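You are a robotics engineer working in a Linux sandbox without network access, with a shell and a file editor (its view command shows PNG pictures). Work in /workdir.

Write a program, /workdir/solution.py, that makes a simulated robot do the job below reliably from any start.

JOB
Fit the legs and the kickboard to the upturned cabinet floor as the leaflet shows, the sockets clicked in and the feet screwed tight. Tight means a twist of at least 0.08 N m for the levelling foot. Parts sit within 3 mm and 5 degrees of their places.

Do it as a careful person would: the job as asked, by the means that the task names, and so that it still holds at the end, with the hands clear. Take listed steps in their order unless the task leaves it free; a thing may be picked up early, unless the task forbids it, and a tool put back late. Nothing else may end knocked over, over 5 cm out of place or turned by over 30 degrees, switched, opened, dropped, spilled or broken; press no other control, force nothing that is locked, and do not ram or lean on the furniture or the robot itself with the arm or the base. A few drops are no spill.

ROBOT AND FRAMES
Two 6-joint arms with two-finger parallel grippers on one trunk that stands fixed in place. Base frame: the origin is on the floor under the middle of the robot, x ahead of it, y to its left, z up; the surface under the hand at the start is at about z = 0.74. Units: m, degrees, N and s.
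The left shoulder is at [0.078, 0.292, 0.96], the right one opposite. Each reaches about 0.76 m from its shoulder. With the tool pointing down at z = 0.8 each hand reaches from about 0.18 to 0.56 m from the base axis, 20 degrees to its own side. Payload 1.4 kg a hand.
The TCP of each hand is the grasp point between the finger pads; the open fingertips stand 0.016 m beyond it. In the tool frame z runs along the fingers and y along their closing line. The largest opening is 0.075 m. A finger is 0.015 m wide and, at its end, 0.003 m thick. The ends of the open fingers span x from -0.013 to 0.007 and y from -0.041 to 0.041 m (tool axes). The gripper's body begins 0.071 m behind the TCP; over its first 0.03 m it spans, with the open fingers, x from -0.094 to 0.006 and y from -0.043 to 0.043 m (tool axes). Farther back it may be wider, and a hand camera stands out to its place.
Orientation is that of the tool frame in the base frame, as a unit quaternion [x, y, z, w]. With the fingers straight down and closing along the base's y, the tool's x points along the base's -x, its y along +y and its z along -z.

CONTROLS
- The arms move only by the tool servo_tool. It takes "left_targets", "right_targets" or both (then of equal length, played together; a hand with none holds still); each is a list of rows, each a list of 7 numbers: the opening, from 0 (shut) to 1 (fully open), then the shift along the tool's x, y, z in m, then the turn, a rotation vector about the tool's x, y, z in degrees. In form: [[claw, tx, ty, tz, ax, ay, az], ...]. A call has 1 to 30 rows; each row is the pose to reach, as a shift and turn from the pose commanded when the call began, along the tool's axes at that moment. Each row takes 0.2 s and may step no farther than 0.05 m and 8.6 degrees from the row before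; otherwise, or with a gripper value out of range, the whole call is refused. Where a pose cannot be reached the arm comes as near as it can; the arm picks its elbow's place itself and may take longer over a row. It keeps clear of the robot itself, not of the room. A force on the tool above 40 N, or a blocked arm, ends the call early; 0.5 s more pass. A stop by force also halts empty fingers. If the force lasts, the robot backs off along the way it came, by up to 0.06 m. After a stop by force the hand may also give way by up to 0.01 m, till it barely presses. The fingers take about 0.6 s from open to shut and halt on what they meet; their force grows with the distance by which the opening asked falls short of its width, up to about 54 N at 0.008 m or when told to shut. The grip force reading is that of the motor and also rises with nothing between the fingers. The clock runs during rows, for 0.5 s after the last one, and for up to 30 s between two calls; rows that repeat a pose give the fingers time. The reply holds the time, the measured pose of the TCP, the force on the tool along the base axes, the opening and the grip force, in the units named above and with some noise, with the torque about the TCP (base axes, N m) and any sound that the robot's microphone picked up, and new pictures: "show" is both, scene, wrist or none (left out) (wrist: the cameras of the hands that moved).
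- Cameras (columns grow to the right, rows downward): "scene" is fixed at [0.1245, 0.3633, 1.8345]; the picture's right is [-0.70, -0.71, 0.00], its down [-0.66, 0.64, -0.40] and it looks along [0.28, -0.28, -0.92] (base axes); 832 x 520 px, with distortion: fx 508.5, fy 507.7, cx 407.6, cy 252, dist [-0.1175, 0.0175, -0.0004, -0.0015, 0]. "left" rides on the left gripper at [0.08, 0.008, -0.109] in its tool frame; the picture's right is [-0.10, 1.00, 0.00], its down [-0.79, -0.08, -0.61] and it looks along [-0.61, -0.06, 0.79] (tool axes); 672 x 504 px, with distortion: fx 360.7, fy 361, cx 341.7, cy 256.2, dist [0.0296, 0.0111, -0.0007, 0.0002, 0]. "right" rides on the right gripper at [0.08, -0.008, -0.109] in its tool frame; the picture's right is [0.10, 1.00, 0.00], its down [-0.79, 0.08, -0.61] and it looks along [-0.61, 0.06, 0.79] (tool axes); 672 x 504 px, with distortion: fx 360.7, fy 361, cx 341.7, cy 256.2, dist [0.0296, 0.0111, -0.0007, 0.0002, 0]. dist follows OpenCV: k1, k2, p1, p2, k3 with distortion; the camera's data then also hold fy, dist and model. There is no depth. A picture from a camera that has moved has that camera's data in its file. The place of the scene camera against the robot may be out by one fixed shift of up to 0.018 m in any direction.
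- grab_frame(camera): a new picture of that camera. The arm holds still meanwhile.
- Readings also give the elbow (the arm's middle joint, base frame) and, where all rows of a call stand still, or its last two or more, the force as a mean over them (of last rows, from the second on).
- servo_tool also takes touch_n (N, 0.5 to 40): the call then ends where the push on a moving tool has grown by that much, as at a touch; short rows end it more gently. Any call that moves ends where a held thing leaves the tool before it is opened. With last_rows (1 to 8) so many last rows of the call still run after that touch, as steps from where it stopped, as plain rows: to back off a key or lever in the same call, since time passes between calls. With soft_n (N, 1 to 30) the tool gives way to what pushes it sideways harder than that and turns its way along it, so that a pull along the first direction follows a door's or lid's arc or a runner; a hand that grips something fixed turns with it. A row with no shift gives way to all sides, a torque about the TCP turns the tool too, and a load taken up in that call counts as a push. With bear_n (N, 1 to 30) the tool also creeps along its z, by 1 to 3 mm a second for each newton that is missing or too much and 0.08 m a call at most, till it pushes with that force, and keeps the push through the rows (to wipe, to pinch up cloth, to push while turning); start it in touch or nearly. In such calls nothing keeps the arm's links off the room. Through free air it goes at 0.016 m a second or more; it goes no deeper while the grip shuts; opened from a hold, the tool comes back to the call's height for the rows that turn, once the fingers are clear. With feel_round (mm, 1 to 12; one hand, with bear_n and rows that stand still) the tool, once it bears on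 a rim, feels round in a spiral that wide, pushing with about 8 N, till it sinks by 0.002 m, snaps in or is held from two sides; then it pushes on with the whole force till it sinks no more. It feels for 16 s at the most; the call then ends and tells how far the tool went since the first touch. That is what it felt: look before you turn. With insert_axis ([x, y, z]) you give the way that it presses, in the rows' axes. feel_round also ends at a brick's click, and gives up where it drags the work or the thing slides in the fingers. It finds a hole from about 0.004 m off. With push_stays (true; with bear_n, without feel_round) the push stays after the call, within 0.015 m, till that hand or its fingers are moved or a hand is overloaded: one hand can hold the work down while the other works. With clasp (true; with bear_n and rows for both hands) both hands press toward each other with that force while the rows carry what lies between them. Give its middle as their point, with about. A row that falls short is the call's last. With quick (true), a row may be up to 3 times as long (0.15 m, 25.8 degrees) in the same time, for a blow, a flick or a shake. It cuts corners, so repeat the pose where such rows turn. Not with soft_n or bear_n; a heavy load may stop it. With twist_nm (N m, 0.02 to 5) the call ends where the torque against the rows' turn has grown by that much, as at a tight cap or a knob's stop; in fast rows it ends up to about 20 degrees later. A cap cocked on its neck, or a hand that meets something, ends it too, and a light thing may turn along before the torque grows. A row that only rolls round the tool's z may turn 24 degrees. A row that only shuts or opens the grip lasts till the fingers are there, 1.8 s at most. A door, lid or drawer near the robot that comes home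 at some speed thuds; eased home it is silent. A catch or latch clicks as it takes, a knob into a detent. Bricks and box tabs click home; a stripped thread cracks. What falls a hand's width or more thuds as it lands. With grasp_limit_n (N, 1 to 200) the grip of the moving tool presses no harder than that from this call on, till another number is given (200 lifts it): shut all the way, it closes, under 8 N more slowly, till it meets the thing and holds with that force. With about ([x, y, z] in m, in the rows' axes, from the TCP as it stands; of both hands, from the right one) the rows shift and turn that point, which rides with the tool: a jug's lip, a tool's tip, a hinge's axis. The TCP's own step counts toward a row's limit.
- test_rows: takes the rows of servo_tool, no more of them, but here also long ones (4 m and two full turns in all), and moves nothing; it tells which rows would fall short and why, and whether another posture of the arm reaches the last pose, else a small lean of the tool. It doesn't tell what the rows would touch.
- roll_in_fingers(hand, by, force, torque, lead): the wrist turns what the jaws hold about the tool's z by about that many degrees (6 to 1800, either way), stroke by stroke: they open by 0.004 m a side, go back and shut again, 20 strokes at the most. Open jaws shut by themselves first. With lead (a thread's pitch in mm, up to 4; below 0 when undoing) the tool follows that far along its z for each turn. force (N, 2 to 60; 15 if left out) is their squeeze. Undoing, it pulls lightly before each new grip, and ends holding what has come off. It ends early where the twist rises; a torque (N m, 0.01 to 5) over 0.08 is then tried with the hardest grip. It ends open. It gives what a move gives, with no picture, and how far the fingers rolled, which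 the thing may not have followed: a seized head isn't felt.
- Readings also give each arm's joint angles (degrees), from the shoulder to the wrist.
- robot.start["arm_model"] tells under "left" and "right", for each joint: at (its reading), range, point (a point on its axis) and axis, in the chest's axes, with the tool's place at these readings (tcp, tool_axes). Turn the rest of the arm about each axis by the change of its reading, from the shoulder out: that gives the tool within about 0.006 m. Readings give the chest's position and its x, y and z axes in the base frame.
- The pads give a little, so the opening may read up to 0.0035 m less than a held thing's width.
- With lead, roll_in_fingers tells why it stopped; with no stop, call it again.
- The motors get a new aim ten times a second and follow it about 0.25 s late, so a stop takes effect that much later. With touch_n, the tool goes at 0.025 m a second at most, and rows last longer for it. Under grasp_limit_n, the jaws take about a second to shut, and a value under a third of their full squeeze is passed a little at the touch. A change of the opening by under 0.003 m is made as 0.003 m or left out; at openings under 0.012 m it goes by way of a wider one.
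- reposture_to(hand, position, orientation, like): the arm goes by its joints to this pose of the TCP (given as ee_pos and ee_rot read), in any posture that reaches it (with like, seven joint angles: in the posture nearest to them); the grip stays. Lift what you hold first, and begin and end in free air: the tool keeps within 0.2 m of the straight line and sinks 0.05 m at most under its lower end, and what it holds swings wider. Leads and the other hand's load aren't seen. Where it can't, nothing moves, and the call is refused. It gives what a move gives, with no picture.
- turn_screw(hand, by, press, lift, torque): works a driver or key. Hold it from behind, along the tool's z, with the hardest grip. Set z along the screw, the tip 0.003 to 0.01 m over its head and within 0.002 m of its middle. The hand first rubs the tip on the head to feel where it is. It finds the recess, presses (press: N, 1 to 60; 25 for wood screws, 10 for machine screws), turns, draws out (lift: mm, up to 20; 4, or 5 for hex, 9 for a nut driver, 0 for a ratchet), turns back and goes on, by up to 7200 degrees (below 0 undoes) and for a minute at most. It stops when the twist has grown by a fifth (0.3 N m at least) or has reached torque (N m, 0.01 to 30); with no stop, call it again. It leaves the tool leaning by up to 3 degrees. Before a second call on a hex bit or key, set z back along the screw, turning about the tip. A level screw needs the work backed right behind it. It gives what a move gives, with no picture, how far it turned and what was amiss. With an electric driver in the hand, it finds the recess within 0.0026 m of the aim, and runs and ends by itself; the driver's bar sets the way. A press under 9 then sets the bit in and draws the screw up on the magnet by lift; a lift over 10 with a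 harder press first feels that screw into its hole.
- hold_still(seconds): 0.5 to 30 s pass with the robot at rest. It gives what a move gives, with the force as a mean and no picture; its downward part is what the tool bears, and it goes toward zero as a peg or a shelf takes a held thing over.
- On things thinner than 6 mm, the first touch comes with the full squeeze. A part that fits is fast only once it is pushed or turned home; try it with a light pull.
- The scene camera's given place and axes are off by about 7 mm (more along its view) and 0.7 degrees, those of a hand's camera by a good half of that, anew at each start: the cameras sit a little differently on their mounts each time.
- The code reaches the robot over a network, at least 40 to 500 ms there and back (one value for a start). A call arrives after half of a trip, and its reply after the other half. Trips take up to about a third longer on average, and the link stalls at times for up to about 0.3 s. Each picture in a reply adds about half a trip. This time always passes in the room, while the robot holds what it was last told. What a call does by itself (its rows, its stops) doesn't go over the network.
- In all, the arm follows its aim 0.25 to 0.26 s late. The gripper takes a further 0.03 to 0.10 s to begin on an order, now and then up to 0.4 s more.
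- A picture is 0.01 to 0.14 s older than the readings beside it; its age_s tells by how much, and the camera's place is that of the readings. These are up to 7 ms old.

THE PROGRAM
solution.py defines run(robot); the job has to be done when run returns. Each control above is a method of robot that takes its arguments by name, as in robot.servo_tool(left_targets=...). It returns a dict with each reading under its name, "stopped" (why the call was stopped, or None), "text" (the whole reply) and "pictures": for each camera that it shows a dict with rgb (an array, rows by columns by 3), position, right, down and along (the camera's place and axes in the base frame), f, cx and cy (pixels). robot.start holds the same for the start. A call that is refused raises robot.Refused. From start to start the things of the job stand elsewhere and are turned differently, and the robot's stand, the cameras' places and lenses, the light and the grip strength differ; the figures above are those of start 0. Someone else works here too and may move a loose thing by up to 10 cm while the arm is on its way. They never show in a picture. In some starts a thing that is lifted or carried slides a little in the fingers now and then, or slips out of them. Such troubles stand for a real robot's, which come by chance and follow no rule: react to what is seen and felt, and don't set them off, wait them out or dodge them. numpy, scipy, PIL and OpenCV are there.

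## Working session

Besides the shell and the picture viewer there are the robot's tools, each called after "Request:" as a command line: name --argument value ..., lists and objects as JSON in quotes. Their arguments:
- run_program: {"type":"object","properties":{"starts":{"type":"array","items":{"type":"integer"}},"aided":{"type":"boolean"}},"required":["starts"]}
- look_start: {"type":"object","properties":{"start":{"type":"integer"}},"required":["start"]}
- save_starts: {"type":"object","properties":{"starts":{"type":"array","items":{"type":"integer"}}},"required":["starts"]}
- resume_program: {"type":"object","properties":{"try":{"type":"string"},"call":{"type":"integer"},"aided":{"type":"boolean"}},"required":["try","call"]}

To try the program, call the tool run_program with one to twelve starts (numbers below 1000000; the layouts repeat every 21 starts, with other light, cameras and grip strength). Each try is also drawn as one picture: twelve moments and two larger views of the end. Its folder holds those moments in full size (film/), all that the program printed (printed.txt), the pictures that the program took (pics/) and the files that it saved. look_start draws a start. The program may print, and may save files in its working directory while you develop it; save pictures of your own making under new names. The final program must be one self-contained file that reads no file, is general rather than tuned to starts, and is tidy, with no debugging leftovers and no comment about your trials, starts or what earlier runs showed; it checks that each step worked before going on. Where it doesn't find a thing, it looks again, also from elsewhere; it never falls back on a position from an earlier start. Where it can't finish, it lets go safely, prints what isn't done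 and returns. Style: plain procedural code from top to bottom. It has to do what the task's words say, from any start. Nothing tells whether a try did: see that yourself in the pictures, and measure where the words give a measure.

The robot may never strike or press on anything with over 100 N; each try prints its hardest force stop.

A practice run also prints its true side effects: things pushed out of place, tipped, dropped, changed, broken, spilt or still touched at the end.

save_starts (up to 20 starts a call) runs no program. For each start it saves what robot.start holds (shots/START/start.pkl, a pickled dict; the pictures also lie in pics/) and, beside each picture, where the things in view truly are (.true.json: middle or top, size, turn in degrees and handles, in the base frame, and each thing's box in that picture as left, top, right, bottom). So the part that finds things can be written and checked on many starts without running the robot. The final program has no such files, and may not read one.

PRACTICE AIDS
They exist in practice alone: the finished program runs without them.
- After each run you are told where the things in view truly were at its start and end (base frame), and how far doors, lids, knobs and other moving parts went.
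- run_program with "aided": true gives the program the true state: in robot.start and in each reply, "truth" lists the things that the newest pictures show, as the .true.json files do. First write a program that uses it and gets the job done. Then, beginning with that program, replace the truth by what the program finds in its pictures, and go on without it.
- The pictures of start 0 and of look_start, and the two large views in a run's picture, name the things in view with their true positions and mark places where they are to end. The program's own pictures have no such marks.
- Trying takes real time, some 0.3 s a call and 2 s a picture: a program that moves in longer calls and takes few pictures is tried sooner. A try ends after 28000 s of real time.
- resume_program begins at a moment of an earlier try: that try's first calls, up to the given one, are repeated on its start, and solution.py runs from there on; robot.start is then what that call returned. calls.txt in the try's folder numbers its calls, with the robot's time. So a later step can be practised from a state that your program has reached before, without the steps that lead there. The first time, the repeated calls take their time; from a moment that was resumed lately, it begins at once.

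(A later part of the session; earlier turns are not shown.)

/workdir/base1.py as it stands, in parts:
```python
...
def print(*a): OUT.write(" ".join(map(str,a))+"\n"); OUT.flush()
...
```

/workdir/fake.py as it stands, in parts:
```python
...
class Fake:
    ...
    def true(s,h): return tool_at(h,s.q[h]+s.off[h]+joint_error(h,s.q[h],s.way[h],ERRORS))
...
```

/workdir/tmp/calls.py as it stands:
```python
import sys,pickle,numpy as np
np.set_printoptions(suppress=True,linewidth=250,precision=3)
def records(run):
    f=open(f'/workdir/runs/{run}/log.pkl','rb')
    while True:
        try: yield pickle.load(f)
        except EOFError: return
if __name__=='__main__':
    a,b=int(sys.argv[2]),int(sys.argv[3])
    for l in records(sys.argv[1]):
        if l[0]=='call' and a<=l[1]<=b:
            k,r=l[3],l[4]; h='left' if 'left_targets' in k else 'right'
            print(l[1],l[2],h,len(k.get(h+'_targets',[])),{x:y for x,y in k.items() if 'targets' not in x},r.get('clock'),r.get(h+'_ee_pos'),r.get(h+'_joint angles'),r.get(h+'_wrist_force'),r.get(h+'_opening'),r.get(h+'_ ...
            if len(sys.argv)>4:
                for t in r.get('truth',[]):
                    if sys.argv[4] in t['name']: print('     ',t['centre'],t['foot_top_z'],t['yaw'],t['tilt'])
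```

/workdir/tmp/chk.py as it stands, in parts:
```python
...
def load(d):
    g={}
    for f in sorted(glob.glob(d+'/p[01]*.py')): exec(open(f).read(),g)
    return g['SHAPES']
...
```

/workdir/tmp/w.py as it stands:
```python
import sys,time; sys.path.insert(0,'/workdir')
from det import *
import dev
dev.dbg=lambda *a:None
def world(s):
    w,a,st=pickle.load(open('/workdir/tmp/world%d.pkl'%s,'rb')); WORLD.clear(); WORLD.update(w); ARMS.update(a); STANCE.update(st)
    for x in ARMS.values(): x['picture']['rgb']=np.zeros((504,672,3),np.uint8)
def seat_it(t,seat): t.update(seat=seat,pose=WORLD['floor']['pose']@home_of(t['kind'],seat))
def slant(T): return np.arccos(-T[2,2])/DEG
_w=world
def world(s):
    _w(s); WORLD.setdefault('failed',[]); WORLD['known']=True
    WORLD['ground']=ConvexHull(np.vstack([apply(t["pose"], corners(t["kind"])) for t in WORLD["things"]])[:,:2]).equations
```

```bash
cd /workdir && grep -n "WORLD" runs/045_start74/out.txt | head -2; sed -n 1,172p runs/045_start74/out.txt | grep -v resync | grep -n "part \|confirm foot\|WORLD" | cut -c1-200 | tail -70; cd tmp; python3 sm.py '045_start7[1-9]' '045_start80' | cut -c1-170 | grep -n "==\|TROUB\|!\|t[0-9][0-9] \|>N"
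```

```text
171:96 229s WORLD floor[332, -16, 748] block[429, -293, 762] board[508, 14, 802] stand[508, 14, 755] leaflet[730, -290, 872] leg[437, 305, 787] clip[247, -265, 748] leg[592, 261, 788] leg[342, 424, 787] foot[562, -307, 773] socket[297, 316, 758] foot[290, -404, 772] socket[440, 405, 759] socket[583, 370, 759] socket[233, 466, 758] foot[370, -418, 773] clip[203, -354, 747] leg[579, 47, 787] foot[588, -317, 756]t73
1014:719 1811s WORLD floor[333, -17, 748] block[429, -293, 762] board[508, 15, 802] stand[508, 14, 755] leaflet[730, -290, 872] foot[203, -91, 773]
59:96 229s part [ 297. -432.  766.] 0.5
60:96 229s confirm foot [ 296. -428.  769.] 51.92 0.48
61:96 229s confirm foot [ 291. -430.  771.] 60.28 0.43
62:96 229s confirm foot [ 281. -425.  772.] 65.98 0.34
63:96 229s confirm foot [ 300. -427.  772.] 52.11 0.34
64:96 229s confirm foot [ 295. -432.  767.] 47.69 0.31
65:96 229s confirm foot [ 296. -433.  762.] 51.61 0.4
66:96 229s confirm foot [ 297. -432.  766.] 59.28 0.35
67:96 229s confirm foot [ 296. -432.  756.] 44.52 0.39
68:96 229s confirm foot [ 294. -431.  767.] 63.24 0.26
69:96 229s confirm foot [ 298. -434.  762.] 46.33 0.38
70:96 229s confirm foot [ 300. -433.  760.] 65.9 0.54
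71:96 229s confirm foot [ 286. -428.  766.] 54.78 0.26
72:96 229s confirm foot [ 292. -434.  760.] 62.48 0.31
73:96 229s confirm foot [ 298. -429.  760.] 72.97 0.31
74:96 229s confirm foot [ 297. -432.  754.] 68.54 0.37
75:96 229s confirm foot [ 288. -426.  769.] 80.25 0.43
76:96 229s confirm foot [ 285. -432.  759.] 98.01 0.28
77:96 229s confirm foot [ 281. -432.  765.] 90.92 0.25
78:96 229s confirm foot [ 282. -434.  772.] 78.55 0.26
79:96 229s confirm foot [ 287. -429.  769.] 97.95 0.28
80:96 229s confirm foot [ 290. -431.  763.] 83.86 0.33
81:96 229s confirm foot [ 279. -427.  768.] 96.41 0.32
82:96 229s part [ 283. -432.  766.] 0.47
83:96 229s confirm foot [ 285. -424.  771.] 44.44 0.57
84:96 229s confirm foot [ 280. -426.  772.] 60.97 0.36
85:96 229s confirm foot [ 281. -425.  772.] 65.98 0.34
86:96 229s confirm foot [ 296. -431.  765.] 57.53 0.44
87:96 229s confirm foot [ 281. -433.  768.] 47.14 0.3
88:96 229s confirm foot [ 281. -429.  771.] 46.92 0.34
89:96 229s confirm foot [ 283. -432.  767.] 49.83 0.34
90:96 229s confirm foot [ 290. -427.  772.] 54.24 0.39
91:96 229s confirm foot [ 286. -428.  765.] 47.61 0.32
92:96 229s confirm foot [ 287. -435.  760.] 54.17 0.3
93:96 229s confirm foot [ 293. -430.  763.] 82.48 0.44
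94:96 229s confirm foot [ 286. -426.  763.] 61.48 0.22
95:96 229s confirm foot [ 286. -425.  764.] 64.58 0.25
96:96 229s confirm foot [ 289. -425.  765.] 63.71 0.35
97:96 229s confirm foot [ 290. -426.  759.] 63.52 0.36
98:96 229s confirm foot [ 288. -426.  769.] 80.25 0.43
99:96 229s confirm foot [ 285. -432.  759.] 98.01 0.28
100:96 229s confirm foot [ 281. -432.  765.] 90.92 0.25
101:96 229s confirm foot [ 282. -434.  772.] 78.55 0.26
102:96 229s confirm foot [ 287. -429.  769.] 97.95 0.28
103:96 229s confirm foot [ 290. -431.  763.] 83.86 0.33
104:96 229s confirm foot [ 279. -427.  768.] 96.41 0.32
105:96 229s part [ 584. -326.  766.] 0.47
106:96 229s confirm foot [ 578. -321.  772.] 0 0.28
107:96 229s confirm foot [ 577. -328.  771.] 52.52 0.38
108:96 229s confirm foot [ 589. -323.  750.] 53.02 0.47
109:96 229s confirm foot [ 586. -320.  770.] 73.7 0.4
110:96 229s confirm foot [ 584. -328.  760.] 47.21 0.44
111:96 229s confirm foot [ 593. -324.  753.] 52.18 0.42
112:96 229s confirm foot [ 581. -326.  760.] 43.37 0.34
113:96 229s confirm foot [ 586. -324.  755.] 39.23 0.49
114:96 229s confirm foot [ 586. -327.  759.] 57.6 0.34
115:96 229s confirm foot [ 573. -327.  769.] 53.27 0.4
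116:96 229s confirm foot [ 586. -328.  759.] 56.83 0.34
117:96 229s confirm foot [ 588. -317.  761.] 83.23 0.33
118:96 229s confirm foot [ 579. -320.  757.] 59.64 0.41
119:96 229s confirm foot [ 588. -317.  756.] 73.12 0.69
120:96 229s confirm foot [ 583. -320.  752.] 63.11 0.46
121:96 229s confirm foot [ 584. -326.  756.] 72.4 0.42
122:96 229s confirm foot [ 575. -317.  756.] 69.18 0.4
123:96 229s confirm foot [ 594. -322.  764.] 93.81 0.34
124:96 229s confirm foot [ 596. -322.  756.] 98.55 0.37
125:96 229s confirm foot [ 578. -322.  753.] 92.35 0.49
126:96 229s confirm foot [ 581. -319.  758.] 87.93 0.37
127:96 229s confirm foot [ 581. -334.  765.] 82.26 0.37
128:96 229s WORLD floor[332, -16, 748] block[429, -293, 762] board[508, 14, 802] stand[508, 14, 755] leaflet[730, -290, 872] leg[437, 305, 787] clip[247, -265, 748] leg[592, 261, 788] leg[342, 424, 78
1:== 045_start71
12:312 828s clip(249,-209) r>2 s40 p15 TROUBLE a clip isn't where it was
13:354 943s clip(219,-295) r>N s8 p12 gra1
17:485 1314s foot(423,-115)t52 r>N s48 p52 gra1 TROUBLE a foot isn't where it was
18:550 1494s foot(240,46)t71 l>2 s36 p54 gra1 hov2 lan1 pus1
26:== 045_start73
28:120 290s socket(636,532) l>N s35 p30 gra1
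37:315 728s clip(511,-310) r>N s12 p16 gra1
50:== 045_start74
60:340 821s foot(290,-404) r>N s10 p52 gra1
61:357 867s clip(203,-354) r>N s12 p12 gra1
69:671 1683s foot(588,-317)t73 r>N s30 p52 TROUBLE a foot isn't where it was
70:719 1811s TROUBLE no hand can take a foot to its place
71:765 1954s TROUBLE no hand can take a foot to its place
72:810 2084s TROUBLE no hand can take a foot to its place
73:856 2219s TROUBLE no hand can take a foot to its place
74:904 2355s TROUBLE no hand can take a foot to its place
75:949 2488s TROUBLE no hand can take a foot to its place
76:996 2620s TROUBLE no hand can take a foot to its place
77:1043 2754s TROUBLE no hand can take a foot to its place
78:1087 2883s TROUBLE no hand can take a foot to its place
79:1134 3023s TROUBLE no hand can take a foot to its place
80:1179 3155s TROUBLE no hand can take a foot to its place
81:1224 3290s TROUBLE no hand can take a foot to its place
83:== 045_start76
88:272 650s leg(675,99) l>N s45 p85
89:273 659s leg(673,99) l>N s45 p85 gra1
90:294 706s leg(751,327) l>N s55 p62 gra1
99:471 1087s clip(571,-335) r>N s0 p14 gra1
101:520 1200s foot(647,-339) r>3 s30 p53 gra1 !stop:the held thing left the tool TROUBLE the right arm was stopped: stopped in row 6 (right
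108:874 2125s foot(656,-336)t73 r>N s51 p53 gra1
111:988 2418s board(620,79) r>N s72 p104 gra3 !stop:the arm was blocked TROUBLE the board isn't where it should be
114:== 045_start77
119:203 454s leg(689,27) l>N s75 p84
120:204 468s leg(691,27) l>N s75 p84
121:206 477s leg(690,25) l>N s72 p84
122:207 486s leg(691,25) l>N s75 p84 gra1
123:227 528s leg(751,264) l>N s60 p62 gra2
142:== 045_start78
156:377 824s clip(361,-273) r>N s12 p16 gra1
158:426 931s foot(599,-307)t74 r>N s26 p52 gra1 TROUBLE a foot isn't where it was
161:581 1338s foot(293,-62)t73 l>2 s44 p53 gra1 hov3 lan1 pus1
169:== 045_start79
175:207 478s leg(746,337) l>N s55 p62 gra1
176:226 524s leg(708,161) l>N s50 p62 gra1
181:321 741s clip(620,-403) r>N s24 p14 TROUBLE a clip isn't where it was
192:780 1899s board(563,28) l>0 s30 p104 gra1 TROUBLE the right arm was stopped: out of reach
195:== 045_start80
197:121 310s socket(689,143) l>N s60 p30 gra1
200:207 513s socket(801,245) l>N s64 p38 gra2
```

View /workdir/runs/045_start74/film.png

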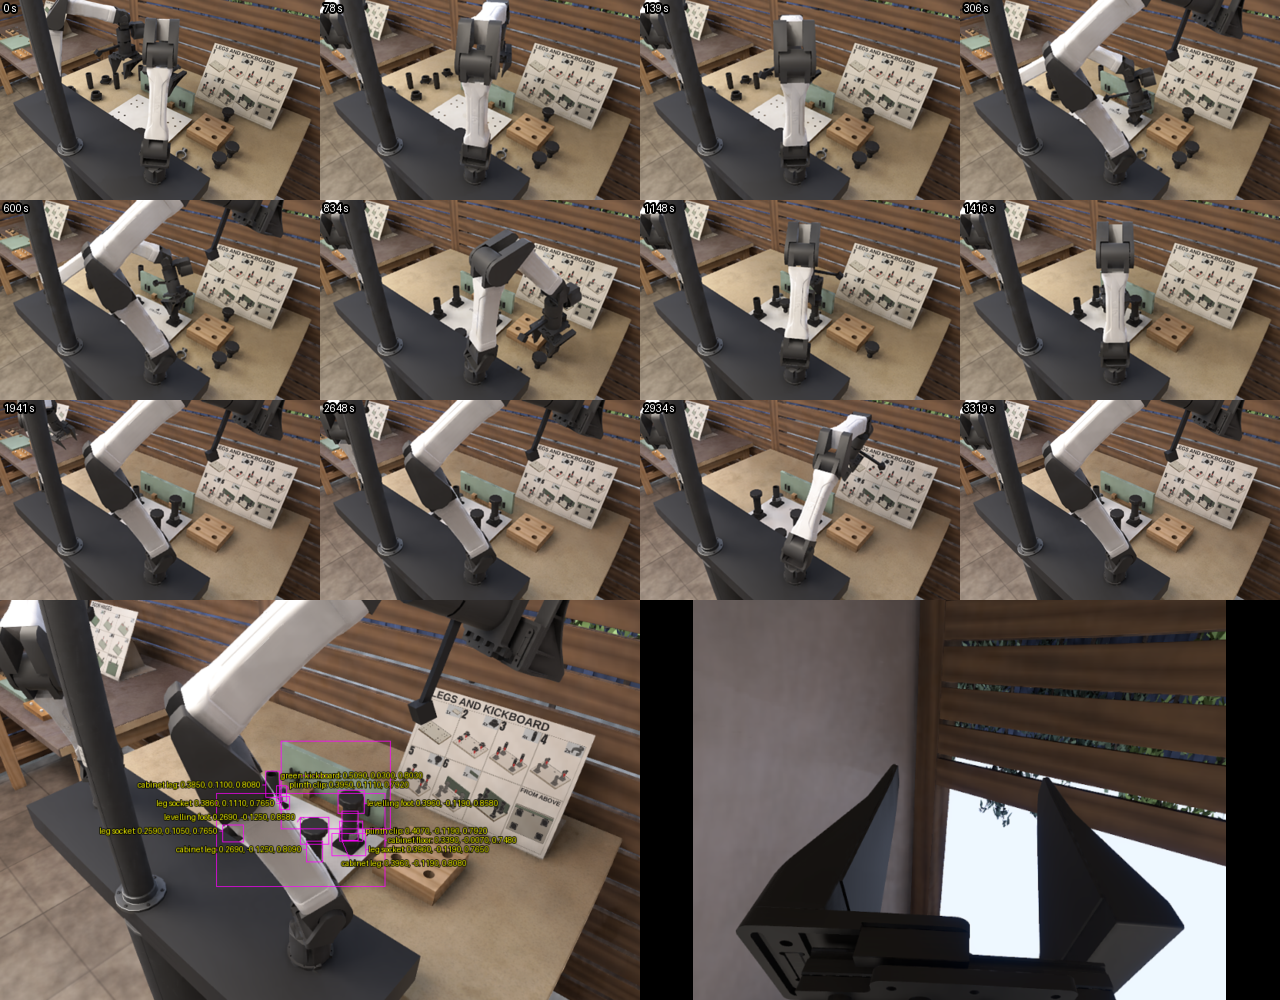

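```bash
cd /workdir && ls runs | grep -E "start(11|32|53)$"; ls shots | tr '\n' ' '; python3 - <<'EOF'
import json,glob
for s in (11,32):
    for f in sorted(glob.glob(f'/workdir/shots/{s}/pics/*scene*.true.json')):
        d=json.load(open(f))
        d=d if isinstance(d,list) else d.get('things',d)
        print(s,[(t['name'][:9],[round(x,3) for x in t['centre']]) for t in d if 'foot' in t['name'] or 'clip' in t['name'] or 'floor' in t['name']])
EOF
cat tmp/pl.py; cat tmp/st.py
```

```text
006_start11
007_start11
021_start11
022_start11
029_start11
033_start11
034_start11
0 1 10 11 12 13 14 15 16 17 18 19 2 20 21 22 23 24 25 26 27 28 29 3 30 31 32 33 34 35 36 37 38 39 4 5 6 7 8 9 11 [('cabinet f', [0.339, -0.006, 0.748]), ('plinth cl', [0.271, -0.256, 0.748]), ('plinth cl', [0.23, -0.349, 0.748]), ('levelling', [0.211, -0.085, 0.772]), ('levelling', [0.308, -0.395, 0.772]), ('levelling', [0.388, -0.406, 0.772]), ('levelling', [0.58, -0.29, 0.772])]
32 [('cabinet f', [0.339, -0.006, 0.748]), ('plinth cl', [0.271, -0.256, 0.748]), ('plinth cl', [0.23, -0.349, 0.748]), ('levelling', [0.211, -0.085, 0.772]), ('levelling', [0.308, -0.395, 0.772]), ('levelling', [0.388, -0.406, 0.772]), ('levelling', [0.58, -0.29, 0.772])]
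from w import *
for s in map(int,sys.argv[1:]):
    world(s); t0=time.time(); out=''; WORLD['slack']=0.
    for kind in STEPS:
        for k in range(12):
            seats=free_seats(kind); loose=[t for t in things_of(kind) if 'seat' not in t]
            if not seats or not loose: break
            try: p=next_move(kind,seats)
            except RuntimeError:
                out+=' !!%s%s'%(kind,[(middle_of(t)[:2]/MM).round().tolist() for t in loose])
                for t,x in zip(loose,seats): seat_it(t,x)
                break
            t=p['thing']; T=t['pose']@p['grip']; G=GRIPS[t['kind']]; c=G[1][np.abs(G[0]-p['grip']).sum((1,2)).argmin()]
            out+=' %s%s%s/%.0f%s%s'%(t['kind'][0],p['hand'][0].upper(),p['seat'] if p['seat'] is not None else '_' if p['pose'][2,2]>.9 else '~',slant(T),'' if not c else '*%.0f'%(100*c),'' if not WORLD['slack'] else '(S%.1f)'%WORLD['slack'])
            if p['seat'] is None: t['pose']=p['pose']
            else: seat_it(t,p['seat'])
            if t['kind']=='board' and p['seat'] is None: out+=str((p['pose'][:2,3]/MM).round())+'%.0f'%(yaw_of(p['pose'])/DEG)
    print(s,'%.0fs'%(time.time()-t0),out,flush=True)
import sys; sys.path.insert(0,'/workdir'); sys.path.insert(0,'/workdir/tmp')
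import dev as D
from dev import *
from calls import records
for _n in ('dbg','dbg_fit','dbg_arm','dbg_part','dbg_truth','dbg_plan','dbg_state','dbg_views','dbg_world'): setattr(D,_n,lambda *a:None)
def state(run,n):
    for l in records(run):
        if l[0]=='state' and l[1]==n:
            w,a,st=pickle.loads(l[2]); WORLD.clear(); WORLD.update(w,views=[]); ARMS.update(a); STANCE.update(st)
            for x in ARMS.values(): x['picture']['rgb']=np.zeros((504,672,3),np.uint8)
            return
    raise KeyError
batch 033 (aided 4,5,6,8,10,11,13,14,15,16,17,20): 8 ok; 11 failed; 15,17,20 died in survey (OOM with 12 parallel? 4 GB sandbox)
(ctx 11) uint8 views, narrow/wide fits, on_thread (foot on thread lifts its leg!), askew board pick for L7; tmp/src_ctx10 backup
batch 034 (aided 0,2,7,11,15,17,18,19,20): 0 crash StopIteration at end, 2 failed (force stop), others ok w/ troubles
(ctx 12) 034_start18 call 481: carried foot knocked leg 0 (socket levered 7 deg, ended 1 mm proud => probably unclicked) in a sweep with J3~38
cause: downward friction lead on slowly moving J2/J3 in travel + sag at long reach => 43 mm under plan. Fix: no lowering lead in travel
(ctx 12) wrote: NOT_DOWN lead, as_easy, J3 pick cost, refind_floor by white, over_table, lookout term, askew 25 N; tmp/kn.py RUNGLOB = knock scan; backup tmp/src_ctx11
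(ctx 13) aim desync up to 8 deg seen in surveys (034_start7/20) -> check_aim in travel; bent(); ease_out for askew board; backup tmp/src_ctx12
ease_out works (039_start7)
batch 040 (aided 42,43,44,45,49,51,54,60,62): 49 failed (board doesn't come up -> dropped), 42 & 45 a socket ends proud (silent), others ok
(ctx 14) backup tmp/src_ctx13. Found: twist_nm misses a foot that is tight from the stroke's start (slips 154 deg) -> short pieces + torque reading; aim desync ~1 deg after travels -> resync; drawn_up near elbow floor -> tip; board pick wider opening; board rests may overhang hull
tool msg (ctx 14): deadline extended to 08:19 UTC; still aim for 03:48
```

```bash
cd /workdir/tmp && export OMP_NUM_THREADS=1 OPENBLAS_NUM_THREADS=1 && python3 sm.py '034_start11' | cut -c1-150; python3 pl.py 11; cat w.py; ls *.py | tr '\n' ' '; cat d4.py; cat ../det.py
```

```text
== 034_start11
53 186s socket(582,369) l>3 s20 p29 gra3 hov1 lan1 snap
76 270s socket(439,404) l>2 s10 p28 gra1 hov1 lan1 snap
94 318s socket(233,465) l>1 s10 p28 gra1 hov4 lan1 snap
118 384s socket(296,315) l>0 s10 p28 gra1 hov2 lan1 snap
139 437s leg(579,46) l>3 s25 p61 gra1 hov1 lan1 pus1
159 490s leg(592,260) l>2 s15 p60
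160 501s leg(592,261) l>2 s15 p60 gra1 !stop:the held thing left the tool TROUBLE the left arm was stopped: stopped in row 4 (left h
195 618s leg(587,261) l>2 s15 p60 gra1 hov1 lan1 pus1
215 673s leg(340,424) l>1 s10 p60
216 681s leg(435,304) l>1 s10 p60 gra1 hov2 lan1 pus1
238 734s leg(341,424) l>0 s10 p60 gra1 hov1 lan1 pus1
257 784s clip(247,-266) r>3 s0 p11 gra2 hov2 lan1 pus1
285 851s foot(289,-404) r>N s10 p52 gra1
300 896s clip(202,-354) r>N s12 p12 gra1
317 942s clip(263,23) l>2 s8 p12 gra1 hov1 lan1 pus1
340 1002s foot(563,-308) r>3 s10 p52 gra1 hov2 lan1 pus1
365 1069s screw r n27 p0 strokes 8 h 14,15,13,11,10,8,7,5,3
418 1237s foot(202,-91) l>N s0 p61 gra1
436 1294s foot(307,21) l>2 s10 p52 gra1 hov1 lan1 pus1
455 1343s screw l n27 p0 strokes 7 h 14,14,12,10,9,7,5,3
502 1495s foot(367,-417) r>1 s10 p52 gra1 hov1 lan1 pus1
523 1553s screw r n27 p0 strokes 7 h 14,14,13,11,9,8,6,4
570 1700s foot(360,-51) r>0 s10 p52 gra1 hov2 lan1 pus1
593 1755s screw l n27 p0 strokes 8 h 14,14,12,11,9,7,6,4,2
649 1934s board(505,14) l>0 s15 p103 gra1 sli6
686 2014s cpu 238 s
11 50s  sL3/20 sL2/10 sL1/10 sL0/10 lL3/25 lL2/15 lL1/10 lL0/10 cR3/4 fR_/10 cR_/12 cL2/8 fR3/10 fL_/6*14 fL2/10 fR1/10 fR0/10 bL0/15
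import sys,time; sys.path.insert(0,'/workdir')
from det import *
import dev
dev.dbg=lambda *a:None
def world(s):
    w,a,st=pickle.load(open('/workdir/tmp/world%d.pkl'%s,'rb')); WORLD.clear(); WORLD.update(w); ARMS.update(a); STANCE.update(st)
    for x in ARMS.values(): x['picture']['rgb']=np.zeros((504,672,3),np.uint8)
def seat_it(t,seat): t.update(seat=seat,pose=WORLD['floor']['pose']@home_of(t['kind'],seat))
def slant(T): return np.arccos(-T[2,2])/DEG
_w=world
def world(s):
    _w(s); WORLD.setdefault('failed',[]); WORLD['known']=True
    WORLD['ground']=ConvexHull(np.vstack([apply(t["pose"], corners(t["kind"])) for t in WORLD["things"]])[:,:2]).equations
b1.py b2.py b5.py c1.py c2.py c5.py calls.py chk.py d1.py d2.py d3.py d4.py d5.py d6.py d7.py d8.py ds.py ds2.py e.py ed1.py ez.py f6.py f7.py inf.py inf2.py inf3.py j3.py kn.py l7.py lag.py lag2.py lag3.py lag4.py lo.py lo2.py map.py mk10.py pf.py pl.py q.py q1.py q2.py q3.py q4.py q5.py q6.py q7.py q8.py q9.py rows.py s1.py s2.py s3.py s4.py s5.py s6.py sh2.py sk.py sm.py st.py t.py t1.py t11.py t2.py t3.py w.py import sys,time; sys.path.insert(0,'/workdir')
from det import *
import dev, fake, glob
dev.dbg=lambda *a: print('  ',*[round(float(x),2) if isinstance(x,(float,np.floating)) else x for x in a]) if '-v' in sys.argv else None
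for s in [int(a) for a in sys.argv[1:] if a!='-v']:
    V=get(glob.glob("runs/02[89]_start%d"%s)[0][5:]); WORLD["things"]=[WORLD["floor"]]; WORLD["plan"]={}; t=time.time(); find_things(V); th=fake.things_of(s)
    G=WORLD['floor']['pose']@inverse([t for t in th if t['kind']=='floor'][0]['pose']); out=[]
    for x in th:
        c=things_of(x['kind']); P=G@x['pose']
        if x['kind']=='floor': continue
        m=min(c,key=lambda y:np.linalg.norm(y['pose'][:2,3]-P[:2,3]),default=None)
        if m is None: out.append(x['kind']+' NONE'); continue
        d=step_between(P,m['pose']); dy=wrap(yaw_of(m['pose'])-yaw_of(P),2*np.pi/LIMITS[x["kind"]][0])/DEG
        if np.hypot(*d[:2])>.004 or abs(d[2])>.003 or tilt_of(m['pose'])>3*DEG or (abs(dy)>5 and x['kind']!='foot'): out.append('%s %s y%.0f t%.0f'%(x['kind'],(d[:3]*1000).round(),dy,tilt_of(m['pose'])/DEG))
    print(s,'%.0fs'%(time.time()-t),len(WORLD['things']),out)

    pickle.dump((dict(WORLD,views=[]),{h:dict(a,picture={k:v for k,v in a['picture'].items() if k!='rgb'}) for h,a in ARMS.items()},STANCE),open('tmp/world%d.pkl'%s,'wb'))
from dev import *
class R: pass
def get(run,n=-1):
    run='runs/'+run; L=readlog(run); w,a,s=pickle.loads([l for l in L if l[0]=='state'][-1][2]); WORLD.clear(); WORLD.update(w); ARMS.update(a); STANCE.update(s)
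    for x in ARMS.values(): x['picture']['rgb']=np.zeros((504,672,3),np.uint8)
    return [full_view(run,v) for v in [l for l in L if l[0]=='views'][n][2]]
def show(v): return np.ascontiguousarray((255*np.clip(v['rgb']*.85,0,1)**.7).astype(np.uint8)[::-1,::-1])
```

```bash
cd /workdir && sed -n 1,172p runs/045_start74/out.txt | grep -v resync | sed -n 1,60p | cut -c1-150; sed -n 906,1016p runs/045_start74/out.txt | grep -v resync | cut -c1-150 | tail -45
```

```text
96 229s confirm block [ 429. -293.  762.] 0.07 0.99
96 229s confirm block [ 429. -293.  762.] 0.06 0.98
96 229s confirm board [507.  14. 803.] 0.71 0.78
96 229s confirm board [508.  14. 802.] 0.38 0.84
96 229s leaflet 0.52 [ 0.73 -0.29] 88
96 229s part [435. 305. 788.] 0.86
96 229s confirm leg [437. 305. 787.] 0.21 0.97
96 229s part [ 245. -265.  748.] 0.85
96 229s confirm clip [ 247. -265.  748.] 0.05 0.84
96 229s part [595. 265. 788.] 0.81
96 229s confirm leg [592. 261. 788.] 0.59 0.95
96 229s part [340. 425. 788.] 0.8
96 229s confirm leg [342. 424. 787.] 0.42 0.84
96 229s part [ 565. -305.  772.] 0.76
96 229s confirm foot [ 562. -307.  773.] 0.06 0.99
96 229s part [295. 315. 759.] 0.76
96 229s confirm socket [297. 316. 758.] 0.04 0.91
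96 229s confirm clip [300. 302. 748.] 0.02 0.19
96 229s part [ 290. -405.  772.] 0.75
96 229s confirm foot [ 290. -404.  772.] 0.16 0.87
96 229s part [440. 405. 759.] 0.73
96 229s confirm socket [440. 405. 759.] 0.09 0.94
96 229s part [585. 370. 759.] 0.72
96 229s confirm socket [583. 370. 759.] 0.04 0.91
96 229s confirm clip [600. 373. 747.] 0.01 0.2
96 229s part [235. 465. 759.] 0.69
96 229s confirm socket [233. 466. 758.] 0.04 0.94
96 229s confirm clip [230. 483. 748.] 0.01 0.19
96 229s part [ 370. -420.  772.] 0.68
96 229s confirm foot [ 370. -418.  773.] 0.07 0.94
96 229s part [ 205. -355.  748.] 0.58
96 229s confirm clip [ 203. -354.  747.] 0.02 0.84
96 229s part [580.  50. 788.] 0.57
96 229s confirm leg [579.  47. 787.] 0.18 0.95
96 229s part [ 377. -447.  766.] 0.53
96 229s confirm foot [ 382. -443.  771.] 179.97 0.28
96 229s confirm foot [ 370. -441.  770.] 49.8 0.6
96 229s confirm foot [ 372. -448.  767.] 62.19 0.5
96 229s confirm foot [ 375. -447.  763.] 90.94 0.41
96 229s confirm foot [ 386. -441.  765.] 49.31 0.34
96 229s confirm foot [ 379. -446.  767.] 44.62 0.37
96 229s confirm foot [ 373. -449.  765.] 39 0.36
96 229s confirm foot [ 384. -447.  753.] 48.69 0.34
96 229s confirm foot [ 378. -449.  754.] 55.07 0.22
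96 229s confirm foot [ 372. -448.  765.] 54.07 0.29
96 229s confirm foot [ 384. -444.  765.] 63.22 0.36
96 229s confirm foot [ 377. -443.  764.] 59 0.29
96 229s confirm foot [ 375. -448.  762.] 49.34 0.43
96 229s confirm foot [ 381. -444.  755.] 72.47 0.33
96 229s confirm foot [ 382. -444.  750.] 73 0.44
96 229s confirm foot [ 384. -450.  744.] 54.61 0.37
96 229s confirm foot [ 377. -445.  761.] 68 0.35
96 229s confirm foot [ 373. -444.  771.] 75.41 0.41
96 229s confirm foot [ 380. -440.  768.] 83.11 0.25
96 229s confirm foot [ 374. -442.  770.] 87.01 0.3
96 229s confirm foot [ 378. -445.  760.] 83.14 0.33
96 229s confirm foot [ 374. -444.  763.] 103.17 0.36
96 229s confirm foot [ 372. -445.  763.] 98.34 0.48
96 229s part [ 297. -432.  766.] 0.5
96 229s confirm foot [ 296. -428.  769.] 51.92 0.48
719 1811s confirm foot [362. 675. 758.] 54.63 0.27
719 1811s confirm foot [359. 675. 759.] 60.42 0.21
719 1811s confirm foot [347. 669. 762.] 77.63 0.25
719 1811s part [ 549. -135.  760.] 0.36
719 1811s confirm foot [ 546. -135.  772.] 179.99 0.36
719 1811s confirm foot [ 536. -143.  753.] 18.84 0.35
719 1811s confirm foot [ 558. -130.  749.] 60.67 0.32
719 1811s confirm foot [ 560. -144.  755.] 86.6 0.39
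719 1811s part [ 540. -171.  765.] 0.35
719 1811s confirm foot [ 538. -165.  763.] 55.77 0.35
719 1811s confirm foot [ 530. -170.  763.] 85.04 0.41
719 1811s confirm foot [ 540. -173.  763.] 96.89 0.45
719 1811s part [249. 124. 782.] 0.35
719 1811s part [374. 660. 765.] 0.35
719 1811s confirm foot [359. 669. 774.] 0.01 0.2
719 1811s confirm foot [388. 668. 764.] 55.02 0.25
719 1811s confirm foot [388. 666. 764.] 89.15 0.26
719 1811s confirm foot [376. 661. 767.] 93.24 0.28
719 1811s part [389. 665. 765.] 0.34
719 1811s confirm foot [384. 679. 759.] 47.76 0.22
719 1811s confirm foot [390. 667. 763.] 89.92 0.25
719 1811s confirm foot [382. 665. 766.] 98.03 0.27
719 1811s part [195. 215. 772.] 0.34
719 1811s confirm foot [194. 218. 771.] 179.99 0.36
719 1811s confirm foot [200. 226. 760.] 49.93 0.37
719 1811s confirm foot [204. 226. 756.] 77.72 0.36
719 1811s confirm foot [204. 226. 754.] 87.71 0.42
719 1811s part [ 238. -153.  782.] 0.34
719 1811s confirm foot [ 239. -150.  780.] 49.49 0.44
719 1811s part [384. 681. 766.] 0.34
719 1811s confirm foot [384. 679. 759.] 47.76 0.22
719 1811s confirm foot [382. 692. 750.] 49.79 0.25
719 1811s confirm foot [396. 670. 761.] 97.71 0.27
719 1811s part [ 250. -175.  788.] 0.34
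719 1811s confirm foot [ 252. -165.  787.] 0.01 0.27
719 1811s confirm foot [ 265. -171.  785.] 58.35 0.44
719 1811s confirm foot [ 265. -171.  782.] 64.46 0.43
719 1811s confirm foot [ 272. -167.  784.] 79.86 0.39
719 1811s part [ 386. -159.  782.] 0.34
719 1811s confirm foot [ 391. -150.  774.] 39.72 0.62
719 1811s part [207. -78. 782.] 0.33
719 1811s confirm foot [203. -91. 773.] 0.18 0.82
719 1811s WORLD floor[333, -17, 748] block[429, -293, 762] board[508, 15, 802] stand[508, 14, 755] leaflet[730, -290, 872] foot[203, -91, 773]
719 1811s STATE step
719 1811s TROUBLE no hand can take a foot to its place
```

```bash
cd /workdir && for s in 67 68 69 70 71 73 74 76 77 78 79 80; do grep -B3 " lean " runs/045_start$s/out.txt | grep "truth\|lean" | awk -v s=$s '{if ($3=="truth") t=$0; else print s, $0, t}' | sed 's/  */ /g' | cut -c1-130 | awk '{print $1,$2,$5,$6,$7,$8,$(NF-8),$(NF-7),$(NF-6),$(NF-5),$(NF-4),$(NF-1),$NF}'; done; cat tmp/q9.py
```

```text
67 479 [0.95 3.92] 479 1133s [0.512, -0.021, 0.858] [0.826, 0.89] tilt 0
67 572 [-3.71 2.49] 572 1376s [0.507, 0.209, 0.858] [0.826, 0.89] tilt 0
67 675 [-3.81 -1.96] 675 1634s [0.385, -0.024, 0.858] [0.826, 0.89] tilt 0
67 777 [1.72 0.13] 777 1894s [0.38, 0.206, 0.858] [0.826, 0.89] tilt 0
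68 588 [-2.78 -1.42] 588 1477s [0.432, 0.195, 0.858] [0.826, 0.89] tilt 0
68 668 [-1.06 -1.57] 668 1706s [0.432, -0.034, 0.858] [0.826, 0.891] tilt 1
68 755 [-1.11 0.91] 755 1935s [0.305, 0.195, 0.858] [0.826, 0.89] tilt 0
68 841 [-0.33 -3.52] 841 2166s [0.303, -0.034, 0.859] [0.826, 0.891] tilt 1
69 537 [ 1.57 -1.5 ] [0.492, -0.021, 0.858] [0.826, 0.89] tilt 0
69 632 [ 0.75 -2.04] 632 [0.461, 0.207, 0.858] [0.826, 0.89] tilt 0
69 717 [-0.75 -2.48] 717 1837s [0.367, -0.04, 0.858] [0.826, 0.891] tilt 0
69 804 [-2.6 -0.95] 804 2070s [0.334, 0.188, 0.858] [0.826, 0.891] tilt 0
70 529 [ 2.54 -1.66] 529 [0.516, -0.04, 0.858] [0.826, 0.89] tilt 0
70 620 [-2.35 -0.29] 620 1502s [0.509, 0.19, 0.858] [0.826, 0.89] tilt 0
70 706 [-0.49 -2.98] 706 1724s [0.389, -0.044, 0.858] [0.826, 0.89] tilt 0
70 799 [ 1.38 -2.4 ] [0.382, 0.186, 0.858] [0.826, 0.89] tilt 0
71 485 [ 0.81 -1.9 ] [0.401, -0.036, 0.858] [0.826, 0.891] tilt 0
71 641 [ 2.78 -3.79] 641 [0.395, 0.194, 0.858] [0.826, 0.891] tilt 1
71 735 [ 1.06 -2.08] 735 [0.274, -0.04, 0.858] [0.826, 0.89] tilt 0
71 830 [ 1.24 -2.53] 830 [0.267, 0.19, 0.858] [0.826, 0.89] tilt 0
73 483 [-0.91 -1.86] 483 1133s [0.445, 0.243, 0.858] [0.826, 0.89] tilt 0
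73 574 [-1.4 -0.93] 574 1377s [0.428, 0.014, 0.858] [0.826, 0.891] tilt 0
73 658 [-0.47 -1.4 ] 658 [0.318, 0.252, 0.858] [0.826, 0.89] tilt 0
73 747 [-0.06 1.07] 747 1812s [0.301, 0.023, 0.858] [0.826, 0.89] tilt 0
74 494 [-0.42 -2.54] 494 1218s [0.396, -0.119, 0.858] [0.826, 0.89] tilt 0
74 574 [-0.41 -2.78] 574 1432s [0.269, -0.125, 0.858] [0.826, 0.891] tilt 0
74 671 [ 0.78 -1.87] 671 [0.258, 0.104, 0.858] [0.826, 0.891] tilt 0
76 686 [-1.56 -4.26] 686 1649s [0.49, -0.007, 0.858] [0.826, 0.89] tilt 0
76 785 [-3.02 -0.25] 785 1895s [0.478, 0.223, 0.858] [0.826, 0.891] tilt 0
76 874 [3.65 0.3 ] 874 [0.363, -0.014, 0.858] [0.826, 0.89] tilt 0
76 988 [ 1.34 -2.79] 988 [0.352, 0.215, 0.858] [0.826, 0.891] tilt 0
77 489 [-0.4 -1.96] 489 1150s [0.415, -0.121, 0.858] [0.826, 0.89] tilt 0
77 576 [-0.68 -1.9 ] 576 [0.417, 0.109, 0.858] [0.826, 0.89] tilt 0
77 659 [ 0.24 -1.86] 659 [0.288, -0.121, 0.858] [0.826, 0.89] tilt 0
77 823 [ 0.5 -0.7] 823 [0.289, 0.11, 0.858] [0.826, 0.89] tilt 0
78 581 [ 1.31 -0.26] 581 [0.432, -0.135, 0.858] [0.826, 0.89] tilt 0
78 673 [-1.77 -0.47] 673 1571s [0.432, 0.095, 0.858] [0.826, 0.89] tilt 0
78 761 [2.89 0.93] 761 1792s [0.306, -0.136, 0.858] [0.826, 0.891] tilt 1
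78 856 [ 0.22 -2.52] 856 [0.305, 0.095, 0.858] [0.826, 0.89] tilt 0
79 518 [ 0.82 -3.84] 518 [0.43, 0.142, 0.858] [0.826, 0.89] tilt 0
79 603 [-0.33 -2.18] 603 1452s [0.418, -0.088, 0.858] [0.826, 0.89] tilt 0
79 697 [ 0.49 -0.38] 697 [0.303, 0.148, 0.858] [0.826, 0.89] tilt 0
79 780 [-0.38 -1.35] 780 1899s [0.291, -0.082, 0.858] [0.826, 0.89] tilt 0
80 537 [-0.25 1.39] 537 1303s [0.502, 0.087, 0.858] [0.826, 0.89] tilt 0
80 620 [-1.12 -1.97] 620 1533s [0.479, -0.142, 0.858] [0.826, 0.89] tilt 0
80 714 [ 0.45 -2.22] 714 [0.376, 0.1, 0.858] [0.826, 0.89] tilt 0
80 802 [2.64 0.57] 802 2015s [0.353, -0.129, 0.858] [0.826, 0.89] tilt 0
import sys,numpy as np
from calls import records
run=sys.argv[1]; xy=np.array([float(sys.argv[2]),float(sys.argv[3])]); prev=None; out=[]
for l in records(run):
    if l[0]!='call' or 'truth' not in l[4]: continue
    s=[t for t in l[4]['truth'] if t['name']=='leg socket' and np.linalg.norm(np.array(t['centre'][:2])-xy)<.01]
    cur=(s[0]['centre'][2],s[0]['foot_top_z'][0],s[0]['tilt']) if s else None
    if (cur and cur!=prev) or l[4].get('heard'): out.append('%d:%s%s'%(l[1],' '.join(map(str,cur)) if cur else '',' '+l[4]['heard'] if l[4].get('heard') else ''))
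    prev=cur or prev
print(' | '.join(out))
```

```bash
cd /workdir/tmp && export OMP_NUM_THREADS=1 OPENBLAS_NUM_THREADS=1 && python3 q9.py 045_start68 0.305 -0.035 | cut -c1-200 | head -60
```

```text
116: snap | 139: snap | 161: snap | 175:0.791 0.771 1 | 176:0.792 0.773 1 | 177:0.778 0.759 1 | 178:0.778 0.757 3 | 179:0.778 0.758 1 | 180:0.775 0.755 1 | 181:0.772 0.752 1 | 182:0.77 0.75 1 | 183:0.
```

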